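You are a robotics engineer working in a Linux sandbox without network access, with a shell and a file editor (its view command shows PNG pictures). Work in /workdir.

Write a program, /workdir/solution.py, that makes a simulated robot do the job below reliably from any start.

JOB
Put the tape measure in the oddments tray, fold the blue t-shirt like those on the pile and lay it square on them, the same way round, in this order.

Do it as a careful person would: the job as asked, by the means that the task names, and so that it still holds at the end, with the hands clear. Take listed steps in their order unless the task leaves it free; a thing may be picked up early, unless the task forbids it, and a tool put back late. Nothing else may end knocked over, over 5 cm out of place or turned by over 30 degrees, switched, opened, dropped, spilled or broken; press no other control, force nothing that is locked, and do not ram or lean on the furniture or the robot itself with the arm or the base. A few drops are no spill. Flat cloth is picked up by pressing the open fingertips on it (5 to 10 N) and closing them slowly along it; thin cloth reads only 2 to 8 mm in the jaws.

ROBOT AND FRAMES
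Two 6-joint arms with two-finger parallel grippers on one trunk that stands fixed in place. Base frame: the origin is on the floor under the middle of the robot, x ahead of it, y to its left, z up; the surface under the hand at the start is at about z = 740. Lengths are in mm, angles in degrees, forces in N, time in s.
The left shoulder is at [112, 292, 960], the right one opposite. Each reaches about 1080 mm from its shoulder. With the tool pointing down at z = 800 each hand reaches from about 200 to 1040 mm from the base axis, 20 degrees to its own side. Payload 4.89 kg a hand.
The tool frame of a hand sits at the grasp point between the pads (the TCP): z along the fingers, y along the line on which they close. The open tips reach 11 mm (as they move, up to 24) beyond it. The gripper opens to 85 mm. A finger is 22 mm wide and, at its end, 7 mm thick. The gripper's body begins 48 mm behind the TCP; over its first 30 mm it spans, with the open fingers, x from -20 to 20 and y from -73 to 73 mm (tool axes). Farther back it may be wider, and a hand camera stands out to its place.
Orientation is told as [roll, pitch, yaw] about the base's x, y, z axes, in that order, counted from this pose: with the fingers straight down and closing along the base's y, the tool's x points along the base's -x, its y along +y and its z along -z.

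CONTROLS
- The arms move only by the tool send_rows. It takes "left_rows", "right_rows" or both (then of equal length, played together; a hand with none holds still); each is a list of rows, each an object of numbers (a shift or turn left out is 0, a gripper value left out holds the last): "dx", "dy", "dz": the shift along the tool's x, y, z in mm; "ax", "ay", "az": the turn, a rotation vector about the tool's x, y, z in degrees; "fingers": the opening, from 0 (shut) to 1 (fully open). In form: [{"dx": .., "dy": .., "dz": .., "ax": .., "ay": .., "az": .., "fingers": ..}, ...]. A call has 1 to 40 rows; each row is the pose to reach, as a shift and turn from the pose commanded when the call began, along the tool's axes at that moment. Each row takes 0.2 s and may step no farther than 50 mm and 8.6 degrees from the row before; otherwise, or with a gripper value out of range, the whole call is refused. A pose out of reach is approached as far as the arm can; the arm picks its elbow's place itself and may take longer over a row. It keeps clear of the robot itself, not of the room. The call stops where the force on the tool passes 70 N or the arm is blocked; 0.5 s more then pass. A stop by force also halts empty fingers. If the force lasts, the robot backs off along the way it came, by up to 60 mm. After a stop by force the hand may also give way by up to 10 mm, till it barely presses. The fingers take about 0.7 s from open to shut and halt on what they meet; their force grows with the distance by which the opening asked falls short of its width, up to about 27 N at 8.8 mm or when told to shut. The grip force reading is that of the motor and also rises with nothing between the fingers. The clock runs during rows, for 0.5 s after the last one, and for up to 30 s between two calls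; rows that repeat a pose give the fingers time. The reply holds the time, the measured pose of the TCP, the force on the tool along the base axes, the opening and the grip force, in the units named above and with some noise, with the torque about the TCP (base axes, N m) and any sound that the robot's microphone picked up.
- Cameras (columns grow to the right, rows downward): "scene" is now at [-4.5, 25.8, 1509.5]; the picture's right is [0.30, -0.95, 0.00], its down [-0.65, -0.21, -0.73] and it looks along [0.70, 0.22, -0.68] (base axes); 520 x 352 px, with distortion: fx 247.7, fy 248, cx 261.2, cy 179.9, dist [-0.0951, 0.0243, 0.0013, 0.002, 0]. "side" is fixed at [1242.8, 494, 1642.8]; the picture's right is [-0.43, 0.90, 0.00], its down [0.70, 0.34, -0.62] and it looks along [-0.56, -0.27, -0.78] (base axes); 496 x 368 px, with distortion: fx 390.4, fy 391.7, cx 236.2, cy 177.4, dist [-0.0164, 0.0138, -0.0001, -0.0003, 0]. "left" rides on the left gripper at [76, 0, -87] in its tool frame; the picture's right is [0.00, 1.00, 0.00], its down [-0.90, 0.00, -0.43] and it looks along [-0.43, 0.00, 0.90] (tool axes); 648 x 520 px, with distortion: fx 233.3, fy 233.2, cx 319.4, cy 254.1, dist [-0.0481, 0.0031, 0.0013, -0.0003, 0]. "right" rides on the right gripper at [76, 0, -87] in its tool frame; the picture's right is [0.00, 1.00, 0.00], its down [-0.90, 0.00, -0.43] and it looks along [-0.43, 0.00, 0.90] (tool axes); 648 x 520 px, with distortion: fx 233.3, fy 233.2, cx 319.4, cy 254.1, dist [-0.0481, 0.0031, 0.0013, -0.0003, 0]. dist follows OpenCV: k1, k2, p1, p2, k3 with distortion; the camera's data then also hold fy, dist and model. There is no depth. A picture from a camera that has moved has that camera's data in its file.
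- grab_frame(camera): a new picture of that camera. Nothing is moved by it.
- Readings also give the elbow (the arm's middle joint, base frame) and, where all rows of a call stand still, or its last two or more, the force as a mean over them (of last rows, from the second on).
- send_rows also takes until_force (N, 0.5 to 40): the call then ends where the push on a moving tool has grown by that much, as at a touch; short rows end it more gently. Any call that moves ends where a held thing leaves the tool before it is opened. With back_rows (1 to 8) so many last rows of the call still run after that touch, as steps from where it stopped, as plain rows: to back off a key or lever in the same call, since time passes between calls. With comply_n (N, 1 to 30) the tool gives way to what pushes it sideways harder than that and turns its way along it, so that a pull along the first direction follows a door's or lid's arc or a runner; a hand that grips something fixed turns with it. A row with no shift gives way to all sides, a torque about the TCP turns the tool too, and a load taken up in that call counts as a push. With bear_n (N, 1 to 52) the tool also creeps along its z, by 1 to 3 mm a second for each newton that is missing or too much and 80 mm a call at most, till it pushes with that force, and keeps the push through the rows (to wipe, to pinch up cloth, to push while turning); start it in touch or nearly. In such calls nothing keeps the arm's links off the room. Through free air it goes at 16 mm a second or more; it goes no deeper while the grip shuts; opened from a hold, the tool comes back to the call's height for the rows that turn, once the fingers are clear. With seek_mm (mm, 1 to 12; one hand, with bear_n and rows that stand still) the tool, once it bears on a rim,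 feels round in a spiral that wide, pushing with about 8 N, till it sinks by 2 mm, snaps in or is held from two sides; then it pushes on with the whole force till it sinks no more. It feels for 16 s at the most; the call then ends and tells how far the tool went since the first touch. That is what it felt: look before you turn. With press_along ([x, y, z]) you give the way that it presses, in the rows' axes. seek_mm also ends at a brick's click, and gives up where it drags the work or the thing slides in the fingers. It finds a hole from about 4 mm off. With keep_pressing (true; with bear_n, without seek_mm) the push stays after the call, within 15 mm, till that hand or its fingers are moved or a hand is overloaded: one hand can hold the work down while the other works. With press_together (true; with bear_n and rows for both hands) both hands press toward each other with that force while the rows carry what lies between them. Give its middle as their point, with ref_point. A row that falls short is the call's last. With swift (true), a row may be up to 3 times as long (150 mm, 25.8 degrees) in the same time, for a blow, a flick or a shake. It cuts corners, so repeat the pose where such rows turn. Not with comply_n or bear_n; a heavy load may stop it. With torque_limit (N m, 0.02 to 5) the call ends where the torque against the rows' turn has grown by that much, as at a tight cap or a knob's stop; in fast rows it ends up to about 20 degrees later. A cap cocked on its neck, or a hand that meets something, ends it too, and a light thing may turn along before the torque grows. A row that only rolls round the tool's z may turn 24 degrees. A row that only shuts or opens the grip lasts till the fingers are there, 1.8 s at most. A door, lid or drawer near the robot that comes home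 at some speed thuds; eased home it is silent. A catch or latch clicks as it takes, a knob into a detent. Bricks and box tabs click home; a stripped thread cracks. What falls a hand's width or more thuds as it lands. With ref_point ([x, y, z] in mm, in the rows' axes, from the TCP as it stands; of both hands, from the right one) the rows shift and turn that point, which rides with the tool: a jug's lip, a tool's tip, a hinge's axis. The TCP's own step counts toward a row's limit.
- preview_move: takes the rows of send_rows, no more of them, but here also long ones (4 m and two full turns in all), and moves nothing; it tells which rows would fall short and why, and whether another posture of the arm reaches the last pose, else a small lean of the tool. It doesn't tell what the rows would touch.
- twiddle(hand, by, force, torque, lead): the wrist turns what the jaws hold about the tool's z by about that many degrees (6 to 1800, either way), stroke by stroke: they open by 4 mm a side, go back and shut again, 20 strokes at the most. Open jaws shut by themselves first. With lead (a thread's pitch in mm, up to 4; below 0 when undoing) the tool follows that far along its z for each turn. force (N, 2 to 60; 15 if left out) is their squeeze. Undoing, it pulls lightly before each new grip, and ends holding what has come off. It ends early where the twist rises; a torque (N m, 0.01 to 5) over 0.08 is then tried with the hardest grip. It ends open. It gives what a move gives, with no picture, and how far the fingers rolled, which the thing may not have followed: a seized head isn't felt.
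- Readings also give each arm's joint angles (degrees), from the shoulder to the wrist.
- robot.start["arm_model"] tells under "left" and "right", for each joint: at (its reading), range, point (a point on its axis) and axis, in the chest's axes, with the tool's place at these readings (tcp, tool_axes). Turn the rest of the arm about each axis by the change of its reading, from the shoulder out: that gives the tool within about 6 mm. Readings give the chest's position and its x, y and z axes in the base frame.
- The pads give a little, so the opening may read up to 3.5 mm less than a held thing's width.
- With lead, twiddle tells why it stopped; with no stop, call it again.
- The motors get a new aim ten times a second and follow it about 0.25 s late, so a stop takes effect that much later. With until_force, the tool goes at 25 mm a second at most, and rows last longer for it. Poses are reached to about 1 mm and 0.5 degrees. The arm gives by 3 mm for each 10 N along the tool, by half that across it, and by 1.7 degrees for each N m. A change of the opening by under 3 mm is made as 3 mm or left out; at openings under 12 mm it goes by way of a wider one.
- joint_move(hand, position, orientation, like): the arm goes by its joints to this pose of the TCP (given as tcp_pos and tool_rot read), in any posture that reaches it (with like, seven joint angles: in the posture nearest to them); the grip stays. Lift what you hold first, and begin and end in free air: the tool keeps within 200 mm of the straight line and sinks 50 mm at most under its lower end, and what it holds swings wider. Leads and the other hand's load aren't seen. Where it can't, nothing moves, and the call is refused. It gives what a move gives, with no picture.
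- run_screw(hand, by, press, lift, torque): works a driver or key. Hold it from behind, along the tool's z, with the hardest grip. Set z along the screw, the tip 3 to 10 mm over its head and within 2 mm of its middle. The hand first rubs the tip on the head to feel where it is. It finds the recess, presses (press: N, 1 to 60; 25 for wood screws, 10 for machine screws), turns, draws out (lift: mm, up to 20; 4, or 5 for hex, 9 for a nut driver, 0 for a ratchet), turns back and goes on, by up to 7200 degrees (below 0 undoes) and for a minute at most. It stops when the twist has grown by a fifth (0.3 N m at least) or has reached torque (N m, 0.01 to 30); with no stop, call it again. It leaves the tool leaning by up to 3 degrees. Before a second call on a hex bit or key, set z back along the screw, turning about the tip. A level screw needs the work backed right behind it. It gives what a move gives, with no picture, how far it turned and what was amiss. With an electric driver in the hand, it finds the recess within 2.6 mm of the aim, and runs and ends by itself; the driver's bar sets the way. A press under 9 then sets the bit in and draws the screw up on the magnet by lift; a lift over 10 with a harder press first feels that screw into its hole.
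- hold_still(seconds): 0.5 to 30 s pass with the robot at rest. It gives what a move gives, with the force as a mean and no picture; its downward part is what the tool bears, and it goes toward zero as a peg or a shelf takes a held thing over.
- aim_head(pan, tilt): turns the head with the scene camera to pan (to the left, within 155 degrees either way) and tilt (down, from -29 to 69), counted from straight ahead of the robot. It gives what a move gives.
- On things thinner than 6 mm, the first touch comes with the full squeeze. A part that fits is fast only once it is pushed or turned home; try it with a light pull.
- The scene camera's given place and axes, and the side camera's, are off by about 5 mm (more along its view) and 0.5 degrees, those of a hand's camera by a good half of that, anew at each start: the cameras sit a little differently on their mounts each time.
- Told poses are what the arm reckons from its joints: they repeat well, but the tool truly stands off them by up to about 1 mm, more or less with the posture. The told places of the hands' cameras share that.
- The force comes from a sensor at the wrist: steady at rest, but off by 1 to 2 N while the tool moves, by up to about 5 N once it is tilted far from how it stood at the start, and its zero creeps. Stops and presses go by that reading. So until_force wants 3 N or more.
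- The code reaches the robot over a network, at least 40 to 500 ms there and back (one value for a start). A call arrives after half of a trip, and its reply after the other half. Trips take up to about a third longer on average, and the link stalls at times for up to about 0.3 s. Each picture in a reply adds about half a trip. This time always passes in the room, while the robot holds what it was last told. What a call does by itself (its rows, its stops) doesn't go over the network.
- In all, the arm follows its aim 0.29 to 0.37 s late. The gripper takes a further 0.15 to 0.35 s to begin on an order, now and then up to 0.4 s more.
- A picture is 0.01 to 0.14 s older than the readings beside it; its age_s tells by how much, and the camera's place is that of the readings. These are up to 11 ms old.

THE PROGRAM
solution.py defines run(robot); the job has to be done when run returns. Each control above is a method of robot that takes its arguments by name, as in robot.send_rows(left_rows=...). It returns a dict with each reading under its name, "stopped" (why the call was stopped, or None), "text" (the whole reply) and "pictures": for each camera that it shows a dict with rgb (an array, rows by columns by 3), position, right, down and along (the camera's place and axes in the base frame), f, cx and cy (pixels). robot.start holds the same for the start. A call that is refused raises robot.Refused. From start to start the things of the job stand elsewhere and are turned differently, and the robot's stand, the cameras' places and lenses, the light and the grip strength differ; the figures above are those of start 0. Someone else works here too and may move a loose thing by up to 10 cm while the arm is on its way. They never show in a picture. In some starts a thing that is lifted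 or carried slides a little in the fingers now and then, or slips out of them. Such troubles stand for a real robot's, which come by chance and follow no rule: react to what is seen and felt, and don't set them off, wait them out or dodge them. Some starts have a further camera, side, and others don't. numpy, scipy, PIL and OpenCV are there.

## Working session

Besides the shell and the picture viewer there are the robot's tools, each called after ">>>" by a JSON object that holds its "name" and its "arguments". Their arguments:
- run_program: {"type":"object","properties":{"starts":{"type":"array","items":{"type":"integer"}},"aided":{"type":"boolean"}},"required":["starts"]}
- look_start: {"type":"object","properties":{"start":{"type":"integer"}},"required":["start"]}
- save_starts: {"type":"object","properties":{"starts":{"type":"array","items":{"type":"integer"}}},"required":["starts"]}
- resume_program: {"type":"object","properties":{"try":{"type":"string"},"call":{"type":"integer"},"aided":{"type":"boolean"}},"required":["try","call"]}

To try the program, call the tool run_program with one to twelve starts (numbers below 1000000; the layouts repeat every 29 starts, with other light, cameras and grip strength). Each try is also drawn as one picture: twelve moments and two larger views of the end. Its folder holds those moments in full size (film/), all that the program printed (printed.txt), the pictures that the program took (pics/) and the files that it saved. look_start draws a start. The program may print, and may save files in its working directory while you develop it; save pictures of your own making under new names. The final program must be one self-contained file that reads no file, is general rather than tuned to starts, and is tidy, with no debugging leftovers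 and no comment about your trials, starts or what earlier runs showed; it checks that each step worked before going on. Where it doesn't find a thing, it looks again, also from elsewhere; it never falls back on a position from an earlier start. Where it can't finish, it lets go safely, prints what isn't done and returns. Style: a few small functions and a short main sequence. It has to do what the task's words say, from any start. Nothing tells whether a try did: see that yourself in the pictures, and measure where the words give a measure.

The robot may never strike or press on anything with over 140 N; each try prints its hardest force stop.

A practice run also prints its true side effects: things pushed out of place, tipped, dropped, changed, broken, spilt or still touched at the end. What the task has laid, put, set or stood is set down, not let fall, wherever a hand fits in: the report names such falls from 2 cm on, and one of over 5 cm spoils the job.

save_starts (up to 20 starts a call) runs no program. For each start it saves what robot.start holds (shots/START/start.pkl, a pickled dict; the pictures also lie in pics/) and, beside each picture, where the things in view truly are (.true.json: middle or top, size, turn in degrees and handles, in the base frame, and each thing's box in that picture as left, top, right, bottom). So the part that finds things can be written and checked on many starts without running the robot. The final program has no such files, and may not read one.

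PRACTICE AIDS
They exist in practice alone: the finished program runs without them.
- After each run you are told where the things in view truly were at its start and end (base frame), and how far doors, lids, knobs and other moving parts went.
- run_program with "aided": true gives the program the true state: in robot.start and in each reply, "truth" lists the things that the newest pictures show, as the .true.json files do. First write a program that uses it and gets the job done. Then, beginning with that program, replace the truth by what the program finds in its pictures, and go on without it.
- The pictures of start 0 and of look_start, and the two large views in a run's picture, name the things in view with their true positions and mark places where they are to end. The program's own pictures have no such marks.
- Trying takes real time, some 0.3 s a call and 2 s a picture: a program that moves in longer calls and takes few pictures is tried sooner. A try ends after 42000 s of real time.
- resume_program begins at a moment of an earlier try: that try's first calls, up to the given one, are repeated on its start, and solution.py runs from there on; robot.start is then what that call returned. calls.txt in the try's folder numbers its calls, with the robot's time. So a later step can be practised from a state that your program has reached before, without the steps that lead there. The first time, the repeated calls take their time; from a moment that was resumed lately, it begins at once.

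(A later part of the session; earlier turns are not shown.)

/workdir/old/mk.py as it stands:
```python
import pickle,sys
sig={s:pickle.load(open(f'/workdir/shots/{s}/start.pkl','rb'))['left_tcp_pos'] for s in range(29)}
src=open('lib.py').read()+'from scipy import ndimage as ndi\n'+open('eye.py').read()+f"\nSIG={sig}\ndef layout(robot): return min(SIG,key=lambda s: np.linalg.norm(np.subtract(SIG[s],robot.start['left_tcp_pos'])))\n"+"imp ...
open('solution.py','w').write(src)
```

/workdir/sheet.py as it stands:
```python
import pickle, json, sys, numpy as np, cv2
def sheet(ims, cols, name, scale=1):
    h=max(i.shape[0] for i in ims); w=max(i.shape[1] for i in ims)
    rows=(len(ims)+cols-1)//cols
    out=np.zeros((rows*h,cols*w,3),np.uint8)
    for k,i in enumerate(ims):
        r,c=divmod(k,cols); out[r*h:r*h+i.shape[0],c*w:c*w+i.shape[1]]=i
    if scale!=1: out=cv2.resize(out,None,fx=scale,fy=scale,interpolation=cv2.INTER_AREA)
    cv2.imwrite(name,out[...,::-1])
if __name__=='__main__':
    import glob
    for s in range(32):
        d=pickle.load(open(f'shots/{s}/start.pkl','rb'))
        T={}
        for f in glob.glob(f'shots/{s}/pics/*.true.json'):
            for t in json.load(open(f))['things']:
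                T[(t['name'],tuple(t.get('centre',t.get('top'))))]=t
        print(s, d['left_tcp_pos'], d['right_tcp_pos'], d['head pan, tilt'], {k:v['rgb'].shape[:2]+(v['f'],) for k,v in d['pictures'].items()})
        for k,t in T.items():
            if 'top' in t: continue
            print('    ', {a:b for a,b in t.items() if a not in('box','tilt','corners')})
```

View /workdir/v/t.png

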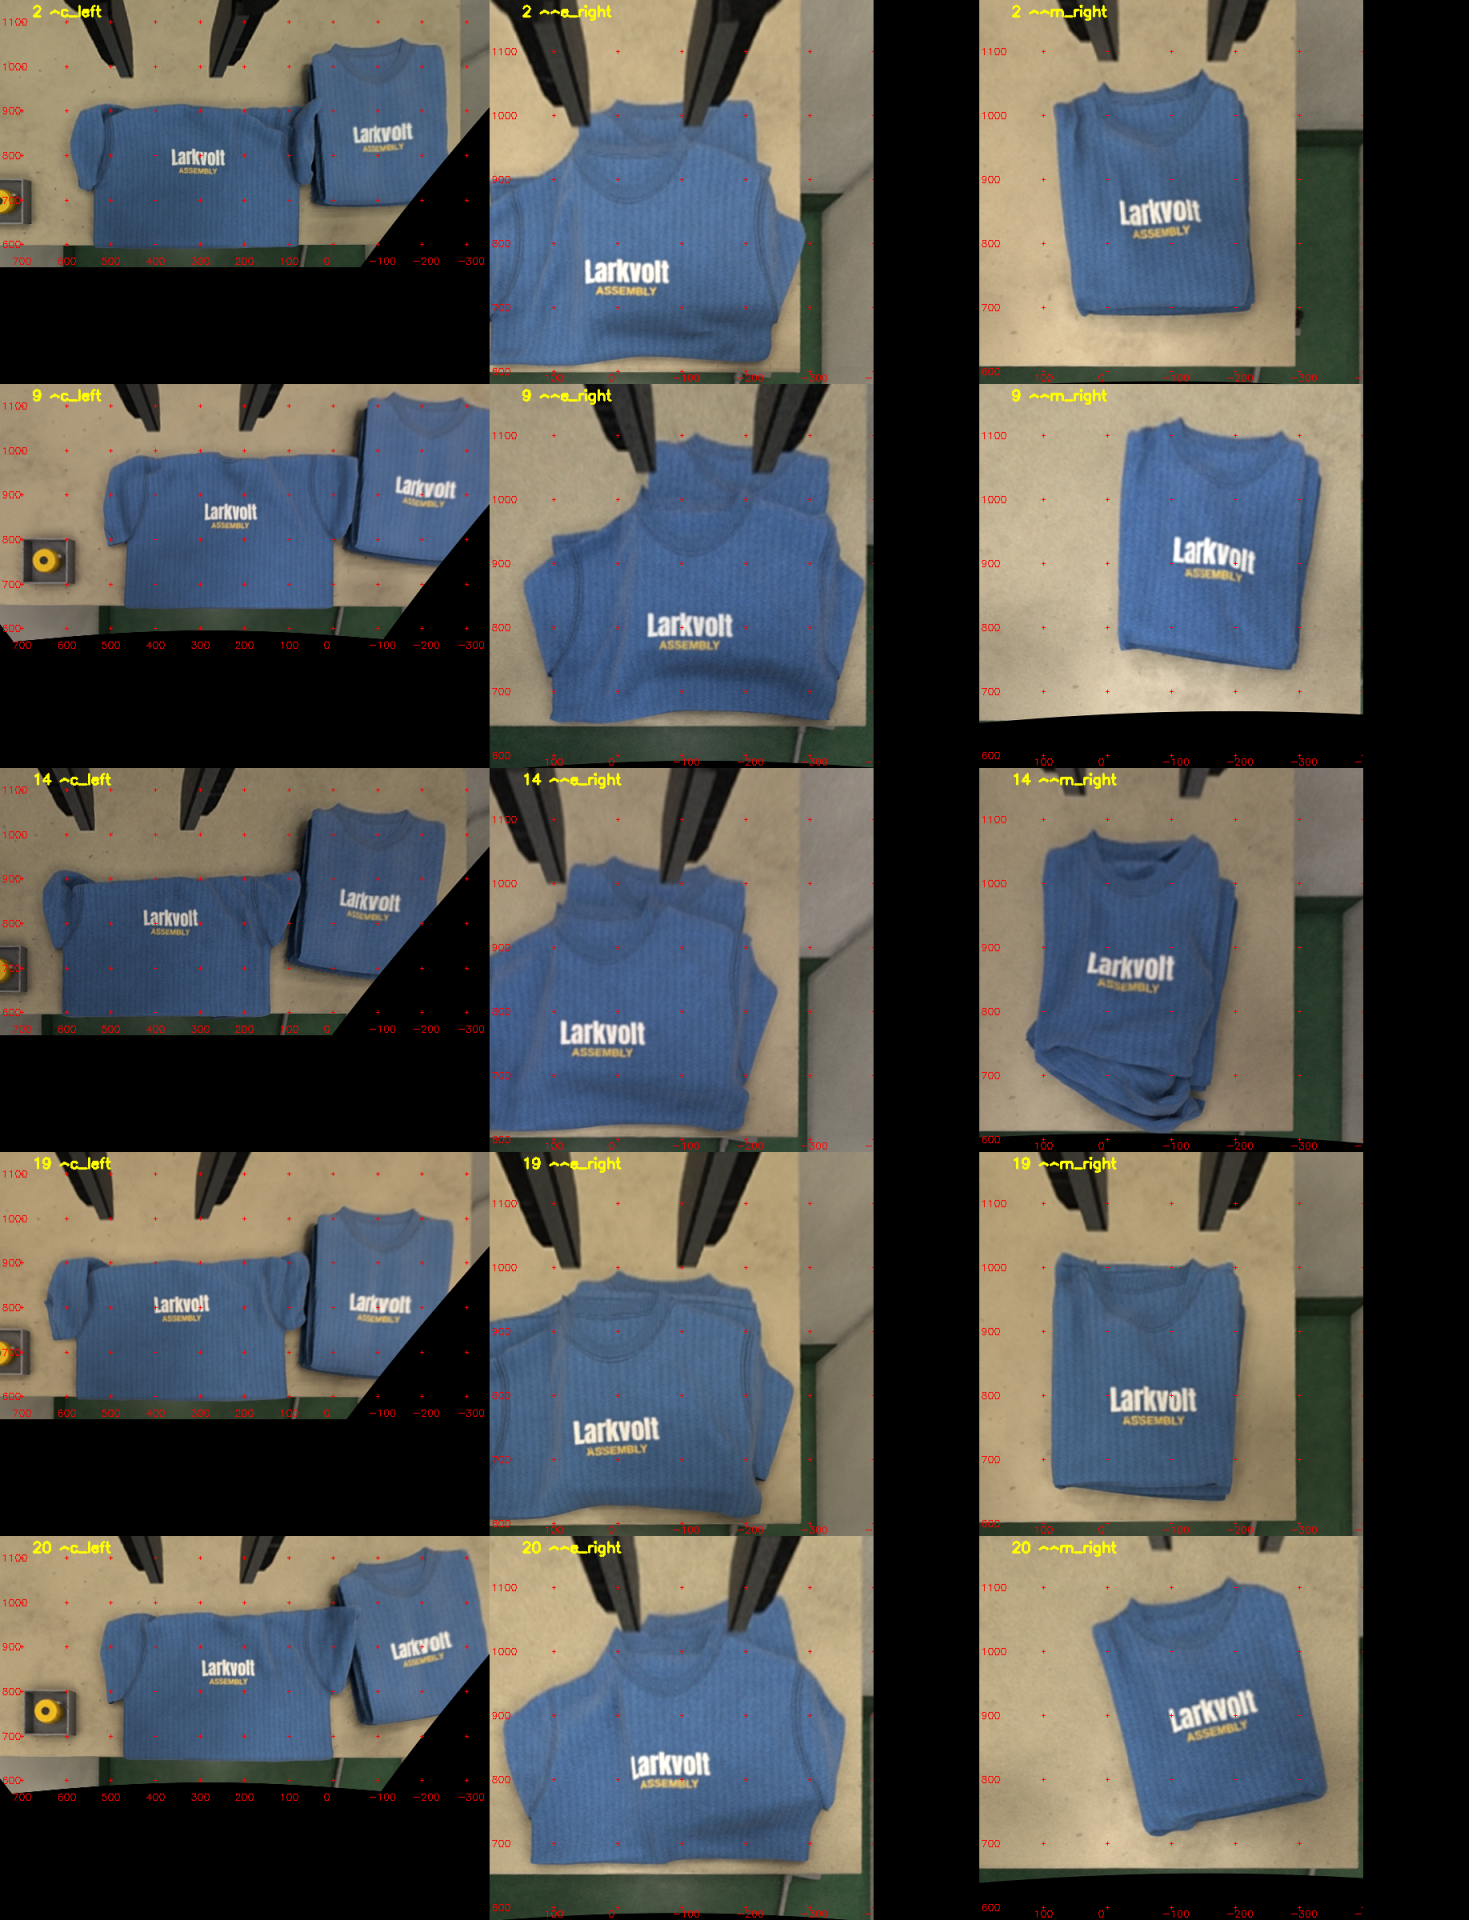

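```bash
cd /workdir; ls; cat core.py; echo ------; cat body.py; echo -----; cat dbg.py; cat mk.py
```

```text
arms.py
body.py
core.py
crop.py
dbg.py
eye.py
fake.py
grips.py
lay.py
lib.py
m
mk.py
old
pics
pics.py
piles.pkl
runs
sheet.py
short.py
shots
solution.py
start0
tab.py
tmp1.py
v
import cv2
import numpy as np
from scipy import ndimage as ndi
from scipy.spatial.transform import Rotation, Slerp

HANDS = ('left', 'right')
SIDE = {'left': 1, 'right': -1}
ARM_BASE = {'left': np.array([60., 420., 960.]), 'right': np.array([60., -420., 960.])}
DOWN = np.diag([-1., 1., -1.])
UP = np.array([0., 0., 1.])
TIP = 24.                   # from the TCP to the shut fingertips
TABLE = 740.
PILE_TOP = 779.


class Trouble(Exception):
    """A step has not worked."""


# ---------------------------------------------------------------- geometry

def unit(v):
    return v / np.linalg.norm(v, axis=-1, keepdims=True)


def heading(degrees):
    return np.array([np.cos(np.radians(degrees)), np.sin(np.radians(degrees)), 0.])


def angle_of(v):
    return np.degrees(np.arctan2(v[1], v[0]))


def point(x, y, height=0.):
    return np.array([x, y, TABLE + height])


def tipped(toward, degrees):
    """Rotation that leans downward fingers toward a heading."""
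    return Rotation.from_rotvec(np.multiply.outer(np.radians(degrees), heading(toward - 90))).as_matrix()


def tool(yaw=0., lean=0., toward=None):
    upright = Rotation.from_euler('z', yaw, degrees=True).as_matrix() @ DOWN
    return tipped(yaw if toward is None else toward, lean) @ upright


def bearing(hand, tip):
    return angle_of(tip - ARM_BASE[hand])


def spare_reach(hand, tip, along):
    """By how much the arm is short of straight with its fingers pointing `along` (one direction a row)."""
    wrist = tip - (TIP + 242) * along - ARM_BASE[hand]
    swing = np.arctan2(wrist[:, 1], wrist[:, 0]) + SIDE[hand] * np.arcsin(134 / np.hypot(*wrist.T[:2]).clip(134))
    out = np.stack([np.cos(swing), np.sin(swing), 0 * swing], 1)
    knuckle = wrist - 100 * unit(np.cross(along, np.cross(UP, out)))
    return 816 - np.hypot((knuckle * out).sum(1), knuckle[:, 2])


def in_reach(hand, tip, rot, toward=None, spare=10.):
    """The attitude `rot`, leaned outward just enough for the arm to get there."""
    toward = bearing(hand, tip) if toward is None else toward
    rots = tipped(toward, np.arange(0, 90, .5)) @ rot
    return rots[np.argmax(np.minimum(spare_reach(hand, tip, rots[:, :, 2]), spare))]


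def lean_of(rot):
    return np.degrees(np.arccos(min(1., -rot[2, 2])))


# ---------------------------------------------------------------- the robot

class Rig:
    """The robot and its latest readings. A pose is a pair: fingertip point, rotation matrix."""

    def __init__(self, robot):
        self.robot, self.last = robot, robot.start

    def rot(self, hand):
        return Rotation.from_euler('xyz', self.last[hand + '_tool_rot'], degrees=True).as_matrix() @ DOWN

    def tip(self, hand):
        return np.array(self.last[hand + '_tcp_pos']) + TIP * self.rot(hand)[:, 2]

    def gap(self, hand):
        return self.last[hand + '_finger_gap']

    def squeeze(self, hand):
        return self.last[hand + '_grasp_force']

    def look(self, camera):
        return self.robot.grab_frame(camera=camera)['pictures'][camera]

    def jaws(self, hands, openings, **options):
        rows = [{'fingers': float(opening)} for opening in openings]
        self.last = self.robot.send_rows(**{hand + '_rows': rows for hand in hands}, **options)

    def path(self, ways, speed):
        """Poses 0.2 s apart; the hands pass their n-th way points together."""
        tips = {h: np.array([self.tip(h)] + [tip for tip, _ in way]) for h, way in ways.items()}
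        rots = {h: Rotation.from_matrix([self.rot(h)] + [rot for _, rot in way]) for h, way in ways.items()}
        knots = np.arange(len(next(iter(tips.values()))))
        fine = np.linspace(0, knots[-1], 12 * knots[-1] + 1)
        cost = 1e-6
        for h in ways:
            tips[h] = np.stack([np.interp(fine, knots, axis) for axis in tips[h].T], 1)
            rots[h] = Rotation.from_matrix([in_reach(h, tip, rot, spare=min(10., 40 * t - 10)) for t, tip, rot
                                            in zip(fine, tips[h], Slerp(knots, rots[h])(fine).as_matrix())])
            turns = np.degrees((rots[h][:-1].inv() * rots[h][1:]).magnitude())
            steps = np.linalg.norm(np.diff(tips[h], axis=0), axis=1)
            cost = np.maximum(cost, np.maximum(steps / speed, turns / 8.))
        clock = np.r_[0, np.cumsum(cost)]
        pace = np.ones(int(np.ceil(clock[-1])))
        if len(pace) > 1:
            pace = np.r_[1 / 3, 2 / 3, pace[2:], 2 / 3, 1 / 3]
        times = np.minimum(np.cumsum(pace) / pace.sum() * clock[-1], clock[-1])
        return {h: list(zip(np.stack([np.interp(times, clock, axis) for axis in tips[h].T], 1),
                            Slerp(clock, rots[h])(times).as_matrix())) for h in ways}

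    def move(self, ways, speed=45., fingers=None, rest=0, **options):
        """Leads each hand of `ways` through its poses. Tells whether it got there without a stop."""
        paths = {h: path + path[-1:] * rest for h, path in self.path(ways, speed).items()}
        origin = {h: (self.tip(h), self.rot(h)) for h in paths}
        for first in range(0, len(next(iter(paths.values()))), 40):
            rows = {}
            for h, path in paths.items():
                opening = fingers[h] if isinstance(fingers, dict) else fingers
                rows[h + '_rows'] = [row(origin[h], pose, opening) for pose in path[first:first + 40]]
                origin[h] = path[first:first + 40][-1]
            self.last = self.robot.send_rows(**rows, **options)
            if self.last['stopped']:
                return False
        return True


def row(origin, pose, fingers):
    (tip0, rot0), (tip, rot) = origin, pose
    shift = rot0.T @ (tip - TIP * rot[:, 2] - tip0 + TIP * rot0[:, 2])
    turn = Rotation.from_matrix(rot0.T @ rot).as_rotvec(degrees=True)
    values = dict(zip(('dx', 'dy', 'dz', 'ax', 'ay', 'az'), map(float, [*shift, *turn])))
    return values if fingers is None else dict(values, fingers=float(fingers))


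# ---------------------------------------------------------------- pictures

CELL = 2.
XS, YS = np.meshgrid(np.arange(480, 1300, CELL), np.arange(-480, 960, CELL), indexing='ij')


def project(picture, points):
    offset = points - picture['position']
    depth = offset @ picture['along']
    x, y = (offset @ picture[axis] / np.maximum(depth, 1e-3) for axis in ('right', 'down'))
    k1, k2, p1, p2, k3 = picture['dist']
    r = x * x + y * y
    radial = 1 + r * (k1 + r * (k2 + r * k3))
    u = picture['f'] * (x * radial + 2 * p1 * x * y + p2 * (r + 2 * x * x)) + picture['cx']
    v = picture['fy'] * (y * radial + p1 * (r + 2 * y * y) + 2 * p2 * x * y) + picture['cy']
    return [np.where((depth < 1) | (r > 5), -1e4, c).astype(np.float32) for c in (u, v)]


def chart(picture, z):
    """The picture laid onto the level plane z; black where that is out of view."""
    u, v = project(picture, np.stack([XS, YS, np.full_like(XS, z)], -1))
    return cv2.remap(cv2.GaussianBlur(picture['rgb'].astype(np.float32), (0, 0), .6), u, v, cv2.INTER_LINEAR)


def disc(mm):
    return cv2.getStructuringElement(cv2.MORPH_ELLIPSE, (int(mm / CELL) | 1,) * 2)


def opened(mask, mm):
    return cv2.morphologyEx(mask.astype(np.uint8), cv2.MORPH_OPEN, disc(mm)) > 0


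def closed(mask, mm):
    return cv2.morphologyEx(mask.astype(np.uint8), cv2.MORPH_CLOSE, disc(mm)) > 0


def spots(mask):
    return np.stack([XS[mask], YS[mask]], 1)


def blobs(mask, least):
    """The connected parts of more than `least` square mm, largest first."""
    labels, count = ndi.label(mask)
    areas = ndi.sum(mask, labels, range(1, count + 1)) * CELL ** 2
    return [labels == i + 1 for i in np.argsort(-areas) if areas[i] > least]


def blueness(image):
    return (image[..., 2] - image[..., 0]) / (image[..., 2] + image[..., 0] + 8)


def cloth(image):
    return opened(ndi.binary_fill_holes((blueness(image) > .1) & (image[..., 2] > 1.08 * image[..., 1])), 8)


def table_top(image):
    """The table's outline and its colour."""
    tone = blueness(image)
    warm = (image[..., 0] > image[..., 1]) & (tone < -.06) & (image[..., 0] > 50)
    wood = np.median(tone[warm & (XS > 650) & (abs(YS - 300) < 450)])
    top = np.zeros(tone.shape, np.uint8)
    for part in blobs(opened(warm & (tone < wood * .7), 14), 1e4)[:1]:
        cv2.fillConvexPoly(top, cv2.convexHull(cv2.findNonZero(part.astype(np.uint8))), 1)
    return top > 0, wood


def find_edge(picture):
    """x of the table's near edge."""
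    top, _ = table_top(chart(picture, TABLE))
    return np.median(XS[top[:, abs(YS[0] - 300) < 200].argmax(0), 0]) + 2


def find_tape(picture, z):
    """The foot of the tape measure, if it stands at the height z."""
    image = chart(picture, z + 11)
    yellow = (blueness(image) < -.42) & (image[..., 1] > .55 * image[..., 0]) & (image[..., 0] > 50)
    for part in blobs(opened(ndi.binary_fill_holes(yellow), 30), 1500):
        if part.sum() * CELL ** 2 < 6000:
            return np.r_[spots(part).mean(0), z]
    return None


def find_tray(picture):
    """Middle and turn of the tray."""
    image = chart(picture, TABLE + 12)
    top, wood = table_top(image)
    tone = blueness(image)
    grey = top & (XS < 1100) & (tone > wood * .62) & (tone < .08) & ~ndi.binary_dilation(cloth(image), disc(20))
    for part in blobs(opened(ndi.binary_fill_holes(closed(grey, 10)), 50), 7000):
        _, size, _ = cv2.minAreaRect(spots(part).astype(np.float32))
        if 85 < min(size) and max(size) < 150 and np.median(image[part]) > .3 * np.median(image[top]):
            turn = cv2.minAreaRect(spots(ndi.binary_dilation(part, disc(24)) & grey).astype(np.float32))[2]
            return np.r_[spots(part).mean(0), TABLE], (turn + 45) % 90 - 45
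    return None


def find_pile(picture):
    """Middle of the pile's top, and the heading of its collars."""
    parts = blobs(cloth(chart(picture, 760.)) & (XS > 560), 4e4)
    middle, _, turn = cv2.minAreaRect(spots(min(parts, key=lambda part: YS[part].mean())).astype(np.float32))
    turn = (turn + 45) % 90 - 45
    return np.r_[middle, PILE_TOP] + 7 * heading(turn), turn


def find_hem_corners(picture):
    """For each hand a hem corner of the loose shirt, and the heading of the side seam from it."""
    parts = blobs(cloth(chart(picture, TABLE + 2)) & (XS > 560), 4e4)
    shirt = spots(max(parts, key=lambda part: YS[part].mean()))
    hull = cv2.convexHull(shirt.astype(np.float32))[:, 0]
    apart = np.linalg.norm(hull[:, None] - hull[None], axis=2)
    ends = sorted(hull[list(np.unravel_index(apart.argmax(), apart.shape))], key=lambda end: -end[1])
    corners = {}
    for hand, end in zip(HANDS, ends):
        inward = shirt[np.linalg.norm(shirt - end, axis=1) < 55].mean(0) - end
        corners[hand] = np.r_[end - 5 * unit(inward), TABLE], angle_of(inward) + 45 * SIDE[hand]
    return corners


def find_print(picture, z):
    """Middle and heading of the white lettering on the cloth nearest to the camera, or None."""
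    image = chart(picture, z)
    blue = cloth(image)
    if not blue.any():
        return None
    red, _, bright = np.median(image[blue], 0)
    white = ndi.binary_erosion(blue, disc(12)) & (image[..., 0] > red + .45 * bright) & (image[..., 2] > 1.15 * bright)
    boxes = [cv2.minAreaRect(spots(part).astype(np.float32)) for part in blobs(closed(white, 20), 800)]
    for middle, size, turn in sorted(boxes, key=lambda box: np.linalg.norm(box[0] - picture['position'][:2])):
        if 100 < max(size) < 160:
            return np.r_[middle, z], (turn + 45) % 90 - 45
    return None


def cloth_spots(picture, z, inside):
    """The points of the largest piece of cloth within the mask `inside`."""
    parts = blobs(cloth(chart(picture, z)) & inside, 5000)
    if not parts:
        raise Trouble('the t-shirt is not where it was laid')
    return spots(parts[0])
------


STARTS=[0,1,2,3,5,7,8,9,14,19,20,27]
#       D  open  G: yaw, opening, force, dz, pull
VARS=[ (146, .6, 10, .9, 7, 10, 8), (154, .45, 0, .8, 7, 0, 8), (146, .6, 10, .9, 7, 10, 8), (138, .6, 0, .9, 7, 20, 8),
       (162, .6, 0, .8, 7, 10, 12), (142, .45, 0, .9, 7, 10, 4), (150, .45, 10, .8, 7, 20, 4), (150, .6, 10, .9, 7, 0, 12),
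       (154, .6, 10, .8, 7, 0, 4), (142, .6, 10, .9, 7, 20, 12), (158, .45, 10, .9, 7, 10, 8), (134, .45, 10, .8, 7, 10, 8)]
SURVEY = {'left': [(point(680, 420, 390), tool(0, 18))], 'right': [(point(680, -120, 390), tool(0, 18))]}


def touching(rot):
    """How far the middle of the fingertips is over a surface that their edge touches."""
    return 11 * np.hypot(*rot[:2, 2]) * UP


def on_pile(pile, spot, margin=0.):
    offset = spot - pile[0]
    return abs(offset @ heading(pile[1])) < 186 + margin and abs(offset @ heading(pile[1] + 90)) < 140 + margin


def spot_tape(picture, pile):
    tape = find_tape(picture, PILE_TOP)
    return tape if tape is not None and on_pile(pile, tape) else find_tape(picture, TABLE)


def take_tape(rig, hand, tape, pile):
    rot = in_reach(hand, tape + 60 * UP, tool(bearing(hand, tape)))
    if not rig.move({hand: [(tape + 130 * UP, rot)]}, fingers=1):
        return None
    seen = spot_tape(keep(rig, hand, 'tape_' + hand), pile); print('tape', tape, seen)
    if seen is None or np.linalg.norm(seen - tape) > 25:
        return None
    if not rig.move({hand: [(seen + 55 * UP, rot), (seen + 30 * UP, rot)]}):
        return None
    if not rig.move({hand: [(seen + 2 * UP + touching(rot), rot)]}, speed=8, until_force=5):
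        show(rig, 'bump'); return None
    rig.jaws([hand], [0]); show(rig, 'grip')
    return rig.tip(hand) - seen if 45 < rig.gap(hand) < 62 else None


def set_down(rig, hand, tip, rot):
    if not rig.move({hand: [(np.r_[tip[:2], max(tip[2] + 40, 825)], rot), (tip + 34 * UP, rot)]}):
        return False
    rig.move({hand: [(tip - 6 * UP, rot)]}, speed=8, until_force=4); show(rig, 'set')
    if rig.gap(hand) < 45 or rig.tip(hand)[2] > tip[2] + 10:
        return False
    rig.jaws([hand], [.78])
    return True


def carry_tape(rig, tape, tray, pile):
    far = lean_of(in_reach('left', tape + 60 * UP, tool(bearing('left', tape)))) > 26
    hand = 'right' if far else 'left'
    if not far:
        rig.move({'right': [(point(640, -330, 360), tool(0, 10))]})
    hold = take_tape(rig, hand, tape, pile)
    if hold is None:
        return hand
    rot = rig.rot(hand); lifted = np.r_[rig.tip(hand)[:2], 825]
    if far:
        if rig.move({hand: [(lifted, rot)]}):
            set_down(rig, hand, pile[0] - 110 * heading(pile[1]) + 70 * heading(pile[1] + 90) + hold, rot)
        return hand
    for _ in range(3):
        turn = tool(tray[1] + 45 - bearing(hand, tape)) @ DOWN
        if not rig.move({hand: [(lifted, rig.rot(hand)), (tray[0] + [60, -90, 130], turn @ rot)]}):
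            show(rig, 'lost'); break
        seen = find_tray(keep(rig, hand, 'tray')); print('tray', tray, seen)
        tray = seen or tray
        turn = tool(tray[1] + 45 - bearing(hand, tape)) @ DOWN
        if set_down(rig, hand, tray[0] + 4 * UP + turn @ hold, turn @ rot) or rig.gap(hand) < 45:
            break
        lifted = np.r_[rig.tip(hand)[:2], 825]
    return hand


def stow_tape(rig):
    for n in range(7):
        rig.move(SURVEY, fingers=1)
        left, right = keep(rig, 'left', 's%d_left' % n), keep(rig, 'right', 's%d_right' % n)
        pile = find_pile(right); seen = find_tray(left); tray = seen or tray
        tape = spot_tape(left, pile)
        if tape is None or tape[1] < 150:
            tape = spot_tape(right, pile)
        print('survey', 'tape', tape, 'tray', seen, 'pile', pile)
        if tape is None:
            continue
        if np.linalg.norm(tape - tray[0]) < 32:
            return left, pile, tray
        hand = carry_tape(rig, tape, tray, pile)
        rig.move({hand: [(rig.tip(hand) + 110 * UP, rig.rot(hand))]})
    raise Trouble('tape')


def pinch(rig, poses, close='fast', opening={'left': .42, 'right': .42}, force=6):
    rig.move({h: [(tip + 100 * UP, rot), (tip + 25 * UP, rot), (tip + 5 * UP + touching(rot), rot)] for h, (tip, rot) in poses.items()}, fingers=opening)
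    show(rig, 'down'); rows = {}
    for h in poses:
        op = opening[h]
        if close == 'ramp': rows[h + '_rows'] = [dict(fingers=float(f), dx=.3 * (i % 2 + 1)) for i, f in enumerate([op] * 3 + list(np.linspace(op, .16, 8)[1:]) + [.02] * 3)]
        else: rows[h + '_rows'] = [dict(fingers=f) for f in [op, op, op, 0]]
    rig.last = rig.robot.send_rows(**rows, bear_n=force); show(rig, 'pinch')
    if close == 'ramp': rig.jaws(poses, [0]); show(rig, 'shut')
    weak = [h for h in poses if rig.squeeze(h) < 15]
    if weak: rig.jaws(weak, [.045, 0]); show(rig, 'again')


def headroom(rots):
    """How far the hand's camera and knuckles stay over the fingertips."""
    return (rots[..., 2, :] @ np.array([[76, 0, -111], [0, 48, -86], [0, -48, -86]]).T).min(-1) - 22


def far_grip(tip, yaw, line, roll, pitch, room):
    """The right hand's attitude nearest to a roll about the line and a pitch along it that reaches `tip`."""
    rolls, pitches = np.mgrid[0:61:3, 0:81:2].reshape(2, -1)
    rots = tipped(line + 90, rolls) @ tipped(yaw, pitches) @ tool(yaw)
    cost = .3 * (rolls - roll) ** 2 + (pitches - pitch) ** 2 + 1e3 * np.maximum(12 - spare_reach('right', tip, rots[:, :, 2]), 0) + 50 * np.maximum(room - headroom(rots), 0)
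    return rots[cost.argmin()]


def held(rig, tag):
    show(rig, tag)
    if min(rig.gap(h) for h in HANDS) < .7: raise Trouble('lost')


def let_go(rig, opening=.4):
    rig.jaws(HANDS, [opening])
    return {h: [(rig.tip(h) - 25 * rig.rot(h)[:, 2] + 45 * UP, rig.rot(h))] for h in HANDS}


def run(robot):
    try: job(robot)
    except Trouble as t: print('trouble', t)


def job(robot):
    rig = Rig(robot); D, f_open, g_yaw, g_open, g_force, dz, pull = var = VARS[STARTS.index(layout(robot))]; print('variant', var)
    left, pile, tray = stow_tape(rig); pc, py = pile; PU, PL = heading(py), heading(py + 90)
    edge = find_edge(left); side = pc + 143 * PL + np.linspace(-186, 160, 30)[:, None] * PU; pile_left = side[side[:, 0] < edge + 330, 1].max()
    poses = {}
    for h, (corner, yaw) in find_hem_corners(left).items():
        tip = corner - 27 * SIDE[h] * heading(yaw + 90) + 14 * heading(yaw)
        poses[h] = tip, in_reach(h, tip + 25 * UP, tool(yaw), yaw)
    pinch(rig, poses)
    cy = max(pile_left + 235, side[0, 1] + 250); print('edge', edge, 'cy', cy)
    yaws = {'left': 0, 'right': 0}
    def across(way, span, y):
        return {h: [(point(x, y + SIDE[h] * span / 2, z), tipped(0, lean) @ tool(yaws[h])) for x, z, lean in way] for h in HANDS}
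    ways = across([(780, 340, 25), (edge + 90, 620, 42), (edge + 90, 730, 45)], 450, cy)
    rig.move({h: [(poses[h][0] + 60 * UP, poses[h][1])] + ways[h] for h in HANDS}, rest=3); held(rig, 'hang'); keep(rig, 'scene', 'a_scene'); keep(rig, 'side', 'a', 1)
    xm = edge + 60
    ht = next(z for z in range(600, 400, -5) if np.linalg.norm(point(xm + z - 350, cy - 225, z) - ARM_BASE['right']) < 1062); xt = xm + ht - 350; print('turn at', xt, ht)
    rig.move(across([(xt - 690 + ht, 690, 45), (xt, ht, 45)], 450, cy), speed=40); held(rig, 'turn'); keep(rig, 'side', 'b', 1)
    rig.move(across([(xt, ht - 25, 45), (xm, 325, 30), (edge - 130, 190, 20), (edge - 235, 20, 10), (edge - 170, -110, 10)], 450, cy), speed=45); held(rig, 'hem')
    rig.jaws(HANDS, [.5])
    rig.move({h: [(rig.tip(h) + [-20, 0, 60], rig.rot(h)), (point(edge - 130, rig.tip(h)[1], 150), tool(0, 10)), (point(x, cy + y, z), tool(yaw, 10))]
              for h, x, y, z, yaw in (('left', edge + 140, 70, 310, 0), ('right', edge + 40, -260, 230, 45))})
    view = keep(rig, 'left', 'c_left'); keep(rig, 'side', 'c', 1)
    shirt = cloth_spots(view, TABLE + 3, (XS > edge - 20) & (XS < edge + 480) & (YS > cy - 230))
    band = lambda y: shirt[abs(shirt[:, 1] - y) < 12, 0]
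    mark, turn = find_print(view, TABLE + 5) or (point(xm + 150, cy), 99)
    xm = mark[0] - D; rim = shirt[abs(shirt[:, 0] - xm) < 15, 1].max(); print('fold', xm - edge, 'print y', mark[1] - cy, turn, 'left rim', rim - cy, 'far', band(cy).max() - mark[0])
    cy = mark[1]; yaws = {'left': -90, 'right': 90}
    poses = {h: (point(xm, cy + SIDE[h] * 205, 0), tool(yaws[h])) for h in HANDS}
    pinch(rig, poses, opening={h: f_open for h in HANDS})
    xf = edge + 26; beside = side[np.argmin(abs(side[:, 0] - edge - 310)), 1]
    for line in (max(beside + 64, pile_left + 40), beside + 52, beside - 55):
        if lean_of(in_reach('right', point(edge + 315, line, 25), tool(10), 10)) < 38: break
    c2 = line - 141; span = 406
    top = across([(xm + 30, 200, 20), (xm + 140, 400, 35), (edge + 330, 440, 45)], span, cy)
    x1 = min(xf + 440, 60 + np.sqrt(1068 ** 2 - (420 - c2 - span / 2) ** 2), 60 + np.sqrt(1068 ** 2 - (420 + c2 - span / 2) ** 2)); print('x1', x1, xf, c2, 'line', line - beside)
    way = across([(x1, 440, 45)], span, c2)
    rig.move({h: [(poses[h][0] + [0, 0, 60], poses[h][1])] + top[h] + way[h] for h in HANDS}, rest=2); held(rig, 'fhang'); keep(rig, 'side', 'd', 1); keep(rig, 'scene', 'd_scene')
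    way = across([(x1, 400, 45), (x1 - 10, 345, 45), (xf + 120, 128, 30), (xf, 20, 25)], span, c2)
    for h in HANDS:
        if on_pile(pile, way[h][-1][0], 25): way[h][-1][0][2] += 39
    rig.move(way, speed=40); held(rig, 'flipped')
    up = let_go(rig)
    rig.move({h: up[h] + [(point(xf + 85, c2 + y, 330), tool(0, 14))] for h, y in zip(HANDS, (280, -10))})
    views = {h: keep(rig, h, 'e_' + h) for h in HANDS}; keep(rig, 'side', 'e', 1)
    shirt = cloth_spots(views['left'], TABLE + 8, (XS > edge - 30) & (XS < edge + 560)); near = band(line).min()
    mark, turn = find_print(views['right'], PILE_TOP + 3) or (point(near + 140, c2), 0)
    gy = np.clip(mark[1] + 138 + 160 * np.radians(turn) * .7, line - 12, line + 25); far = band(gy + 5).max(); shoulder = mark[0] + 169 - 113 * np.radians(turn)
    print('near', near, 'far', far - near, 'shoulder', shoulder - near, 'rim', shirt[abs(shirt[:, 0] - near - 60) < 12, 1].max() - c2, 'print', mark[:2] - [near, c2], turn)
    F = point(max(near + 20, edge + 16), line, 2); G = point(min(np.clip(far - 15, shoulder - 8, shoulder + 10), far - 8), gy, 2)
    if line < beside: G = point(shoulder, gy, 41)
    print('G', G - [near, line, 0])
    RF, RG = tool(-10, 18), in_reach('right', G + 25 * UP, tool(g_yaw, 15), g_yaw)
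    rig.move({'left': [(point(F[0], F[1] + 110, 200), RF)], 'right': [(point(G[0] - 30, G[1] - 90, 200), RG)]})
    rig.move({'left': [(F + 100 * UP, RF)], 'right': [(G + 100 * UP, RG)]}, fingers={'left': .5, 'right': g_open}); keep(rig, 'right', 'f0_right')
    pinch(rig, {'left': (F, RF), 'right': (G, RG)}, 'fast', {'left': .5, 'right': g_open}, g_force); keep(rig, 'right', 'f_right')
    rig.move({'left': [(F + [0, -10, 70], RF)], 'right': [(G + [0, -10, 70], RG)]}); held(rig, 'up'); keep(rig, 'right', 'f2_right'); keep(rig, 'side', 'f2', 1)
    span = np.linalg.norm(G - F) + pull; u = -178 + F[0] - near
    def along(way):
        ways = {'left': [], 'right': []}
        for l, z, roll in way:
            for back in range(0, 60, 4):
                f = pc + (u - back) * PU + l * PL + z * UP; g = f + span * PU + dz * min(z / 300, 1) * UP
                rot = far_grip(g, py + g_yaw, py, roll, 20, 35 - z)
                if spare_reach('right', g, rot[None, :, 2])[0] > 6: break
            g[2] += max(0, 30 - z - headroom(rot)); print('way', l, z, 'back', back, 'up', g[2] - f[2])
            ways['left'].append((f, tool(py - 10, 25 + roll / 2.4, py - 55))); ways['right'].append((g, rot))
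        return ways
    rig.move(along([(70, 300, 32), (49, 495, 37)]), rest=3); held(rig, 'line')
    keep(rig, 'side', 'g', 1); keep(rig, 'scene', 'g_scene'); keep(rig, 'left', 'g_left')
    rig.move(along([(49, 465, 37), (-45, 373, 37), (-140, 280, 30)]), speed=35); show(rig, 'half'); keep(rig, 'side', 'h', 1); keep(rig, 'scene', 'h_scene')
    rig.move(along([(0, 140, 20), (130, 22, 8)]), speed=35); show(rig, 'landed'); keep(rig, 'side', 'k', 1)
    up = let_go(rig, .35)
    rig.move({'left': up['left'] + [(point(pc[0] - 150, pc[1] + 330, 320), tool(-20, 18))], 'right': up['right'] + [(point(pc[0] - 60, pc[1], 400), tool(0, 8))]}); show(rig, 'end')
    keep(rig, 'side', 'm', 1); keep(rig, 'left', 'm_left'); keep(rig, 'right', 'm_right'); keep(rig, 'scene', 'm_scene')
-----


import builtins, pickle
np.set_printoptions(precision=1, suppress=True)
def print(*a, **k): builtins.print(*a, file=open('log.txt', 'a'))
def layout(robot): return min(SIG, key=lambda s: np.linalg.norm(np.subtract(SIG[s], robot.start['left_tcp_pos'])))
def show(rig, tag):
    r = rig.last
    print(tag, 't=%.1f' % r['t'], (r['stopped'] or '')[:70], ' | '.join('%s %s lean %.0f F%s gap %s@%s' % (h[0], rig.tip(h).round().astype(int).tolist(), lean_of(rig.rot(h)), np.round(r[h + '_force']).astype(int).tolist(), r[h + '_finger_gap'], r[h + '_grasp_force']) for h in HANDS))
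def keep(rig, camera, name, tell=False):
    r = rig.robot.grab_frame(camera=camera); pic = r['pictures'][camera]; truth = r.get('truth')
    pickle.dump(dict(pic, truth=truth), open(name + '.pkl', 'wb'))
    for t in truth or []:
        if tell and t['name'] == 'blue works t-shirt': print('   ', name, {k: t[k] for k in ('own_corners', 'neck', 'top_z', 'lies_open', 'corners')})
    return pic
import pickle,sys
sig={s:pickle.load(open(f'/workdir/shots/{s}/start.pkl','rb'))['left_tcp_pos'] for s in range(29)}
open('solution.py','w').write(open('core.py').read()+f"\nSIG={sig}"+open('dbg.py').read()+open(sys.argv[1] if len(sys.argv)>1 else 'body.py').read())
```

```bash
cd /workdir; cat pics.py; cat crop.py; cat tab.py; ls runs | tail -15; ls runs/010_start0 runs/010_start0/film; cat runs/010_start0/log.txt; cat runs/010_start0/calls.txt | cut -c1-200
```

```text
import pickle,numpy as np,os,sys,cv2
from lib import *
from sheet import sheet
run=sys.argv[1]; names=sys.argv[2].split(','); cols=int(sys.argv[3]); scale=float(sys.argv[4]); ims=[]
for s in sys.argv[5:]:
    for n in names:
        top=n.startswith('^'); f=f'runs/{run}_start{s}/{n.lstrip("^")}.pkl'
        if not os.path.exists(f): im=np.zeros((10,10,3),np.uint8)
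        else:
            p=pickle.load(open(f,'rb')); kw=dict(x=(550,1150),y=(-350,750),mm=1.8)
            if n.startswith('^^'): kw=dict(x=(580,1180),y=(-400,200),mm=1.25)
            im=grid(topview(p,775 if n.startswith('^^') else 748,**kw),**kw) if top else p['rgb'].copy()
            cv2.putText(im,f'{s} {n}',(40,20),0,.6,(255,255,0),2)
        ims.append(im)
sheet(ims,cols,'v/t.png',scale)
import pickle,numpy as np,os,sys,cv2
from core import project
from sheet import sheet
# crops round the shirt: run names cols size starts
run=sys.argv[1]; names=sys.argv[2].split(','); cols=int(sys.argv[3]); size=int(sys.argv[4]); ims=[]
import core
for s in sys.argv[5:]:
    for n in names:
        f=f'runs/{run}_start{s}/{n}.pkl'
        if not os.path.exists(f): ims.append(np.zeros((size,size,3),np.uint8)); continue
        p=pickle.load(open(f,'rb')); t=[t for t in p['truth'] if t['name']=='blue works t-shirt']; im=p['rgb']
        if t:
            P=np.array(t[0]['corners']+t[0]['own_corners']+[t[0]['neck']]+[t[0]['centre'][:2]+[t[0]['top_z']]]); u,v=project(p,P); l,tp,r,b=u.min(),v.min(),u.max(),v.max(); l,tp,r,b=max(l,0),max(tp,0),min(r,im.shape[1]),min(b,im.shape[0]); c=((l+r)/2,(tp+b)/2); w=max(r-l,b-tp)+40
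        else: c=(im.shape[1]/2,im.shape[0]/2); w=im.shape[1]
        k=size/w; im=cv2.warpAffine(im,np.array([[k,0,size/2-k*c[0]],[0,k,size/2-k*c[1]]]),(size,size),flags=cv2.INTER_CUBIC)
        im=(255*(im/255.)**.8*min(1.6,200/np.percentile(im,97))).clip(0,255).astype(np.uint8)
        cv2.putText(im,f'{s} {n}',(10,20),0,.6,(255,255,0),2); ims.append(im)
sheet(ims,cols,'v/t.png',1)
import sys,re,pickle,numpy as np
run=sys.argv[1]; tags=sys.argv[2].split(',')
for s in sys.argv[3:]:
    out=[]
    for l in open(f'runs/{run}_start{s}/log.txt'):
        w=l.split()
        if w[0] not in tags: continue
        if '{' in l and 'own_corners' in l:
            d=eval(l[l.index('{'):]); f=lambda p:'%d,%d,%d'%tuple(p); out.append(w[0]+' hem '+' '.join(map(f,d['own_corners'][:2]))+' slv '+' '.join(map(f,d['own_corners'][2:]))+' neck '+f(d['neck'])+' top %d'%d['top_z'])
        elif 'gap' in l and 'g' in sys.argv[0]+tags[0]: out.append(w[0]+' '+' '.join(re.findall(r'gap (\S+)',l))+(' STOP' if 'stopped' in l else ''))
        else: out.append(re.sub(r'np.float64|lean |\.0\b|(?<=\.\d)\d+','',l.strip()).replace(', ',','))
    print(s,('; ' if tags[0]=='g' else '\n   ').join(out))
009_start5
009_start7
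009_start9
010_start0
010_start1
010_start14
010_start19
010_start2
010_start20
010_start27
010_start3
010_start5
010_start7
010_start8
010_start9
runs/010_start0:
a.pkl
a_scene.pkl
b.pkl
c.pkl
c_left.pkl
calls.txt
film
film.png
log.txt
pics
printed.txt
s0_left.pkl
s0_right.pkl
s1_left.pkl
s1_right.pkl
solution.py
tape_left.pkl
tray.pkl

runs/010_start0/film:
00_0s.png
01_5s.png
02_12s.png
03_21s.png
04_26s.png
05_32s.png
06_40s.png
07_45s.png
08_45s.png
09_53s.png
10_59s.png
11_59s.png
variant (146, 0.6, 10, 0.9, 7, 10, 8)
survey tape [ 860.2 -168.5  779. ] tray (array([701.3, 636.5, 740. ]), 0.0) pile (array([ 899.3, -166. ,  779. ]), 17.650123596191406)
tape [ 860.2 -168.5  779. ] [ 866.5 -170.4  779. ]
grip t=16.1  l [866, -170, 785] lean 20 F[-1, -1, 1] gap 53.5@27.0 | r [639, -330, 1100] lean 10 F[0, 1, 0] gap 85.3@0.0
tray (array([701.3, 636.5, 740. ]), 0.0) (array([702., 640., 740.]), 0.0)
set t=25.9 stopped in row 8 (left hand): the force on the tool changed by as much l [702, 640, 750] lean 20 F[0, -1, 2] gap 53.5@26.4 | r [639, -330, 1100] lean 10 F[0, 1, -1] gap 85.3@0.1
survey tape [702.4 635.2 740. ] tray (array([701.3, 636.3, 740. ]), 0.0) pile (array([ 898.8, -167.4,  779. ]), 18.434947967529297)
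down t=36.4  l [831, 468, 746] lean 0 F[0, -1, 1] gap 35.9@0.1 | r [844, 64, 746] lean 2 F[0, 0, 1] gap 35.9@0.1
pinch t=39.8  l [832, 468, 743] lean 0 F[0, -1, 6] gap 4.8@26.4 | r [845, 64, 742] lean 2 F[-1, 1, 6] gap 3.1@27.1
edge 602.0 cy 227.46130178755584
hang t=45.0  l [694, 452, 1467] lean 45 F[0, -3, 1] gap 4.4@27.2 | r [689, 5, 1465] lean 48 F[-1, 4, -3] gap 3.1@26.9
    a {'own_corners': [[689.0, 464.0, 1450.0], [683.0, -2.0, 1444.0], [684.0, 3.0, 921.0], [686.0, 476.0, 944.0]], 'neck': [706.0, 240.0, 823.0], 'top_z': 1484.0, 'lies_open': 0.09, 'corners': [[733.0, -35.0, 918.0], [741.0, 510.0, 936.0], [685.0, 478.0, 962.0], [672.0, 4.0, 1464.0]]}
turn at 912.0 600
turn t=48.1  l [913, 454, 1340] lean 45 F[0, -4, 2] gap 4.4@26.4 | r [912, 3, 1341] lean 59 F[-1, 4, -2] gap 3.1@26.9
    b {'own_corners': [[909.0, 466.0, 1322.0], [910.0, -2.0, 1317.0], [907.0, -19.0, 798.0], [904.0, 471.0, 816.0]], 'neck': [880.0, 230.0, 742.0], 'top_z': 1357.0, 'lies_open': 0.1, 'corners': [[967.0, -35.0, 796.0], [961.0, 500.0, 807.0], [901.0, 473.0, 964.0], [881.0, -11.0, 811.0]]}
hem t=53.4  l [380, 454, 769] lean 11 F[0, -4, 0] gap 4.4@26.8 | r [377, 4, 743] lean 11 F[1, 3, 0] gap 3.1@26.7
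    c {'own_corners': [[646.0, 413.0, 2.0], [671.0, 26.0, 6.0], [580.0, -75.0, 10.0], [599.0, 544.0, 12.0]], 'neck': [491.0, 241.0, 2.0], 'top_z': 62.0, 'lies_open': 0.31, 'corners': [[608.0, -78.0, 13.0], [624.0, 555.0, 15.0], [528.0, 509.0, 4.0], [569.0, -68.0, 7.0]]}
trouble the t-shirt is not where it was laid
1 2.2 s send_rows
2 2.4 s grab_frame
3 2.6 s grab_frame
4 5.2 s send_rows
5 9.6 s send_rows
6 9.8 s grab_frame
7 11.8 s send_rows
8 13.8 s send_rows
9 16.1 s send_rows
10 20.9 s send_rows
11 21.0 s grab_frame
12 23.3 s send_rows
13 25.9 s send_rows
14 27.3 s send_rows
15 29.1 s send_rows
16 31.9 s send_rows
17 32.1 s grab_frame
18 32.4 s grab_frame
19 36.4 s send_rows
20 39.8 s send_rows
21 45.0 s send_rows
22 45.1 s grab_frame
23 45.4 s grab_frame
24 48.1 s send_rows
25 48.3 s grab_frame
26 53.4 s send_rows
27 55.0 s send_rows
28 58.8 s send_rows
29 59.0 s grab_frame
30 59.2 s grab_frame
```

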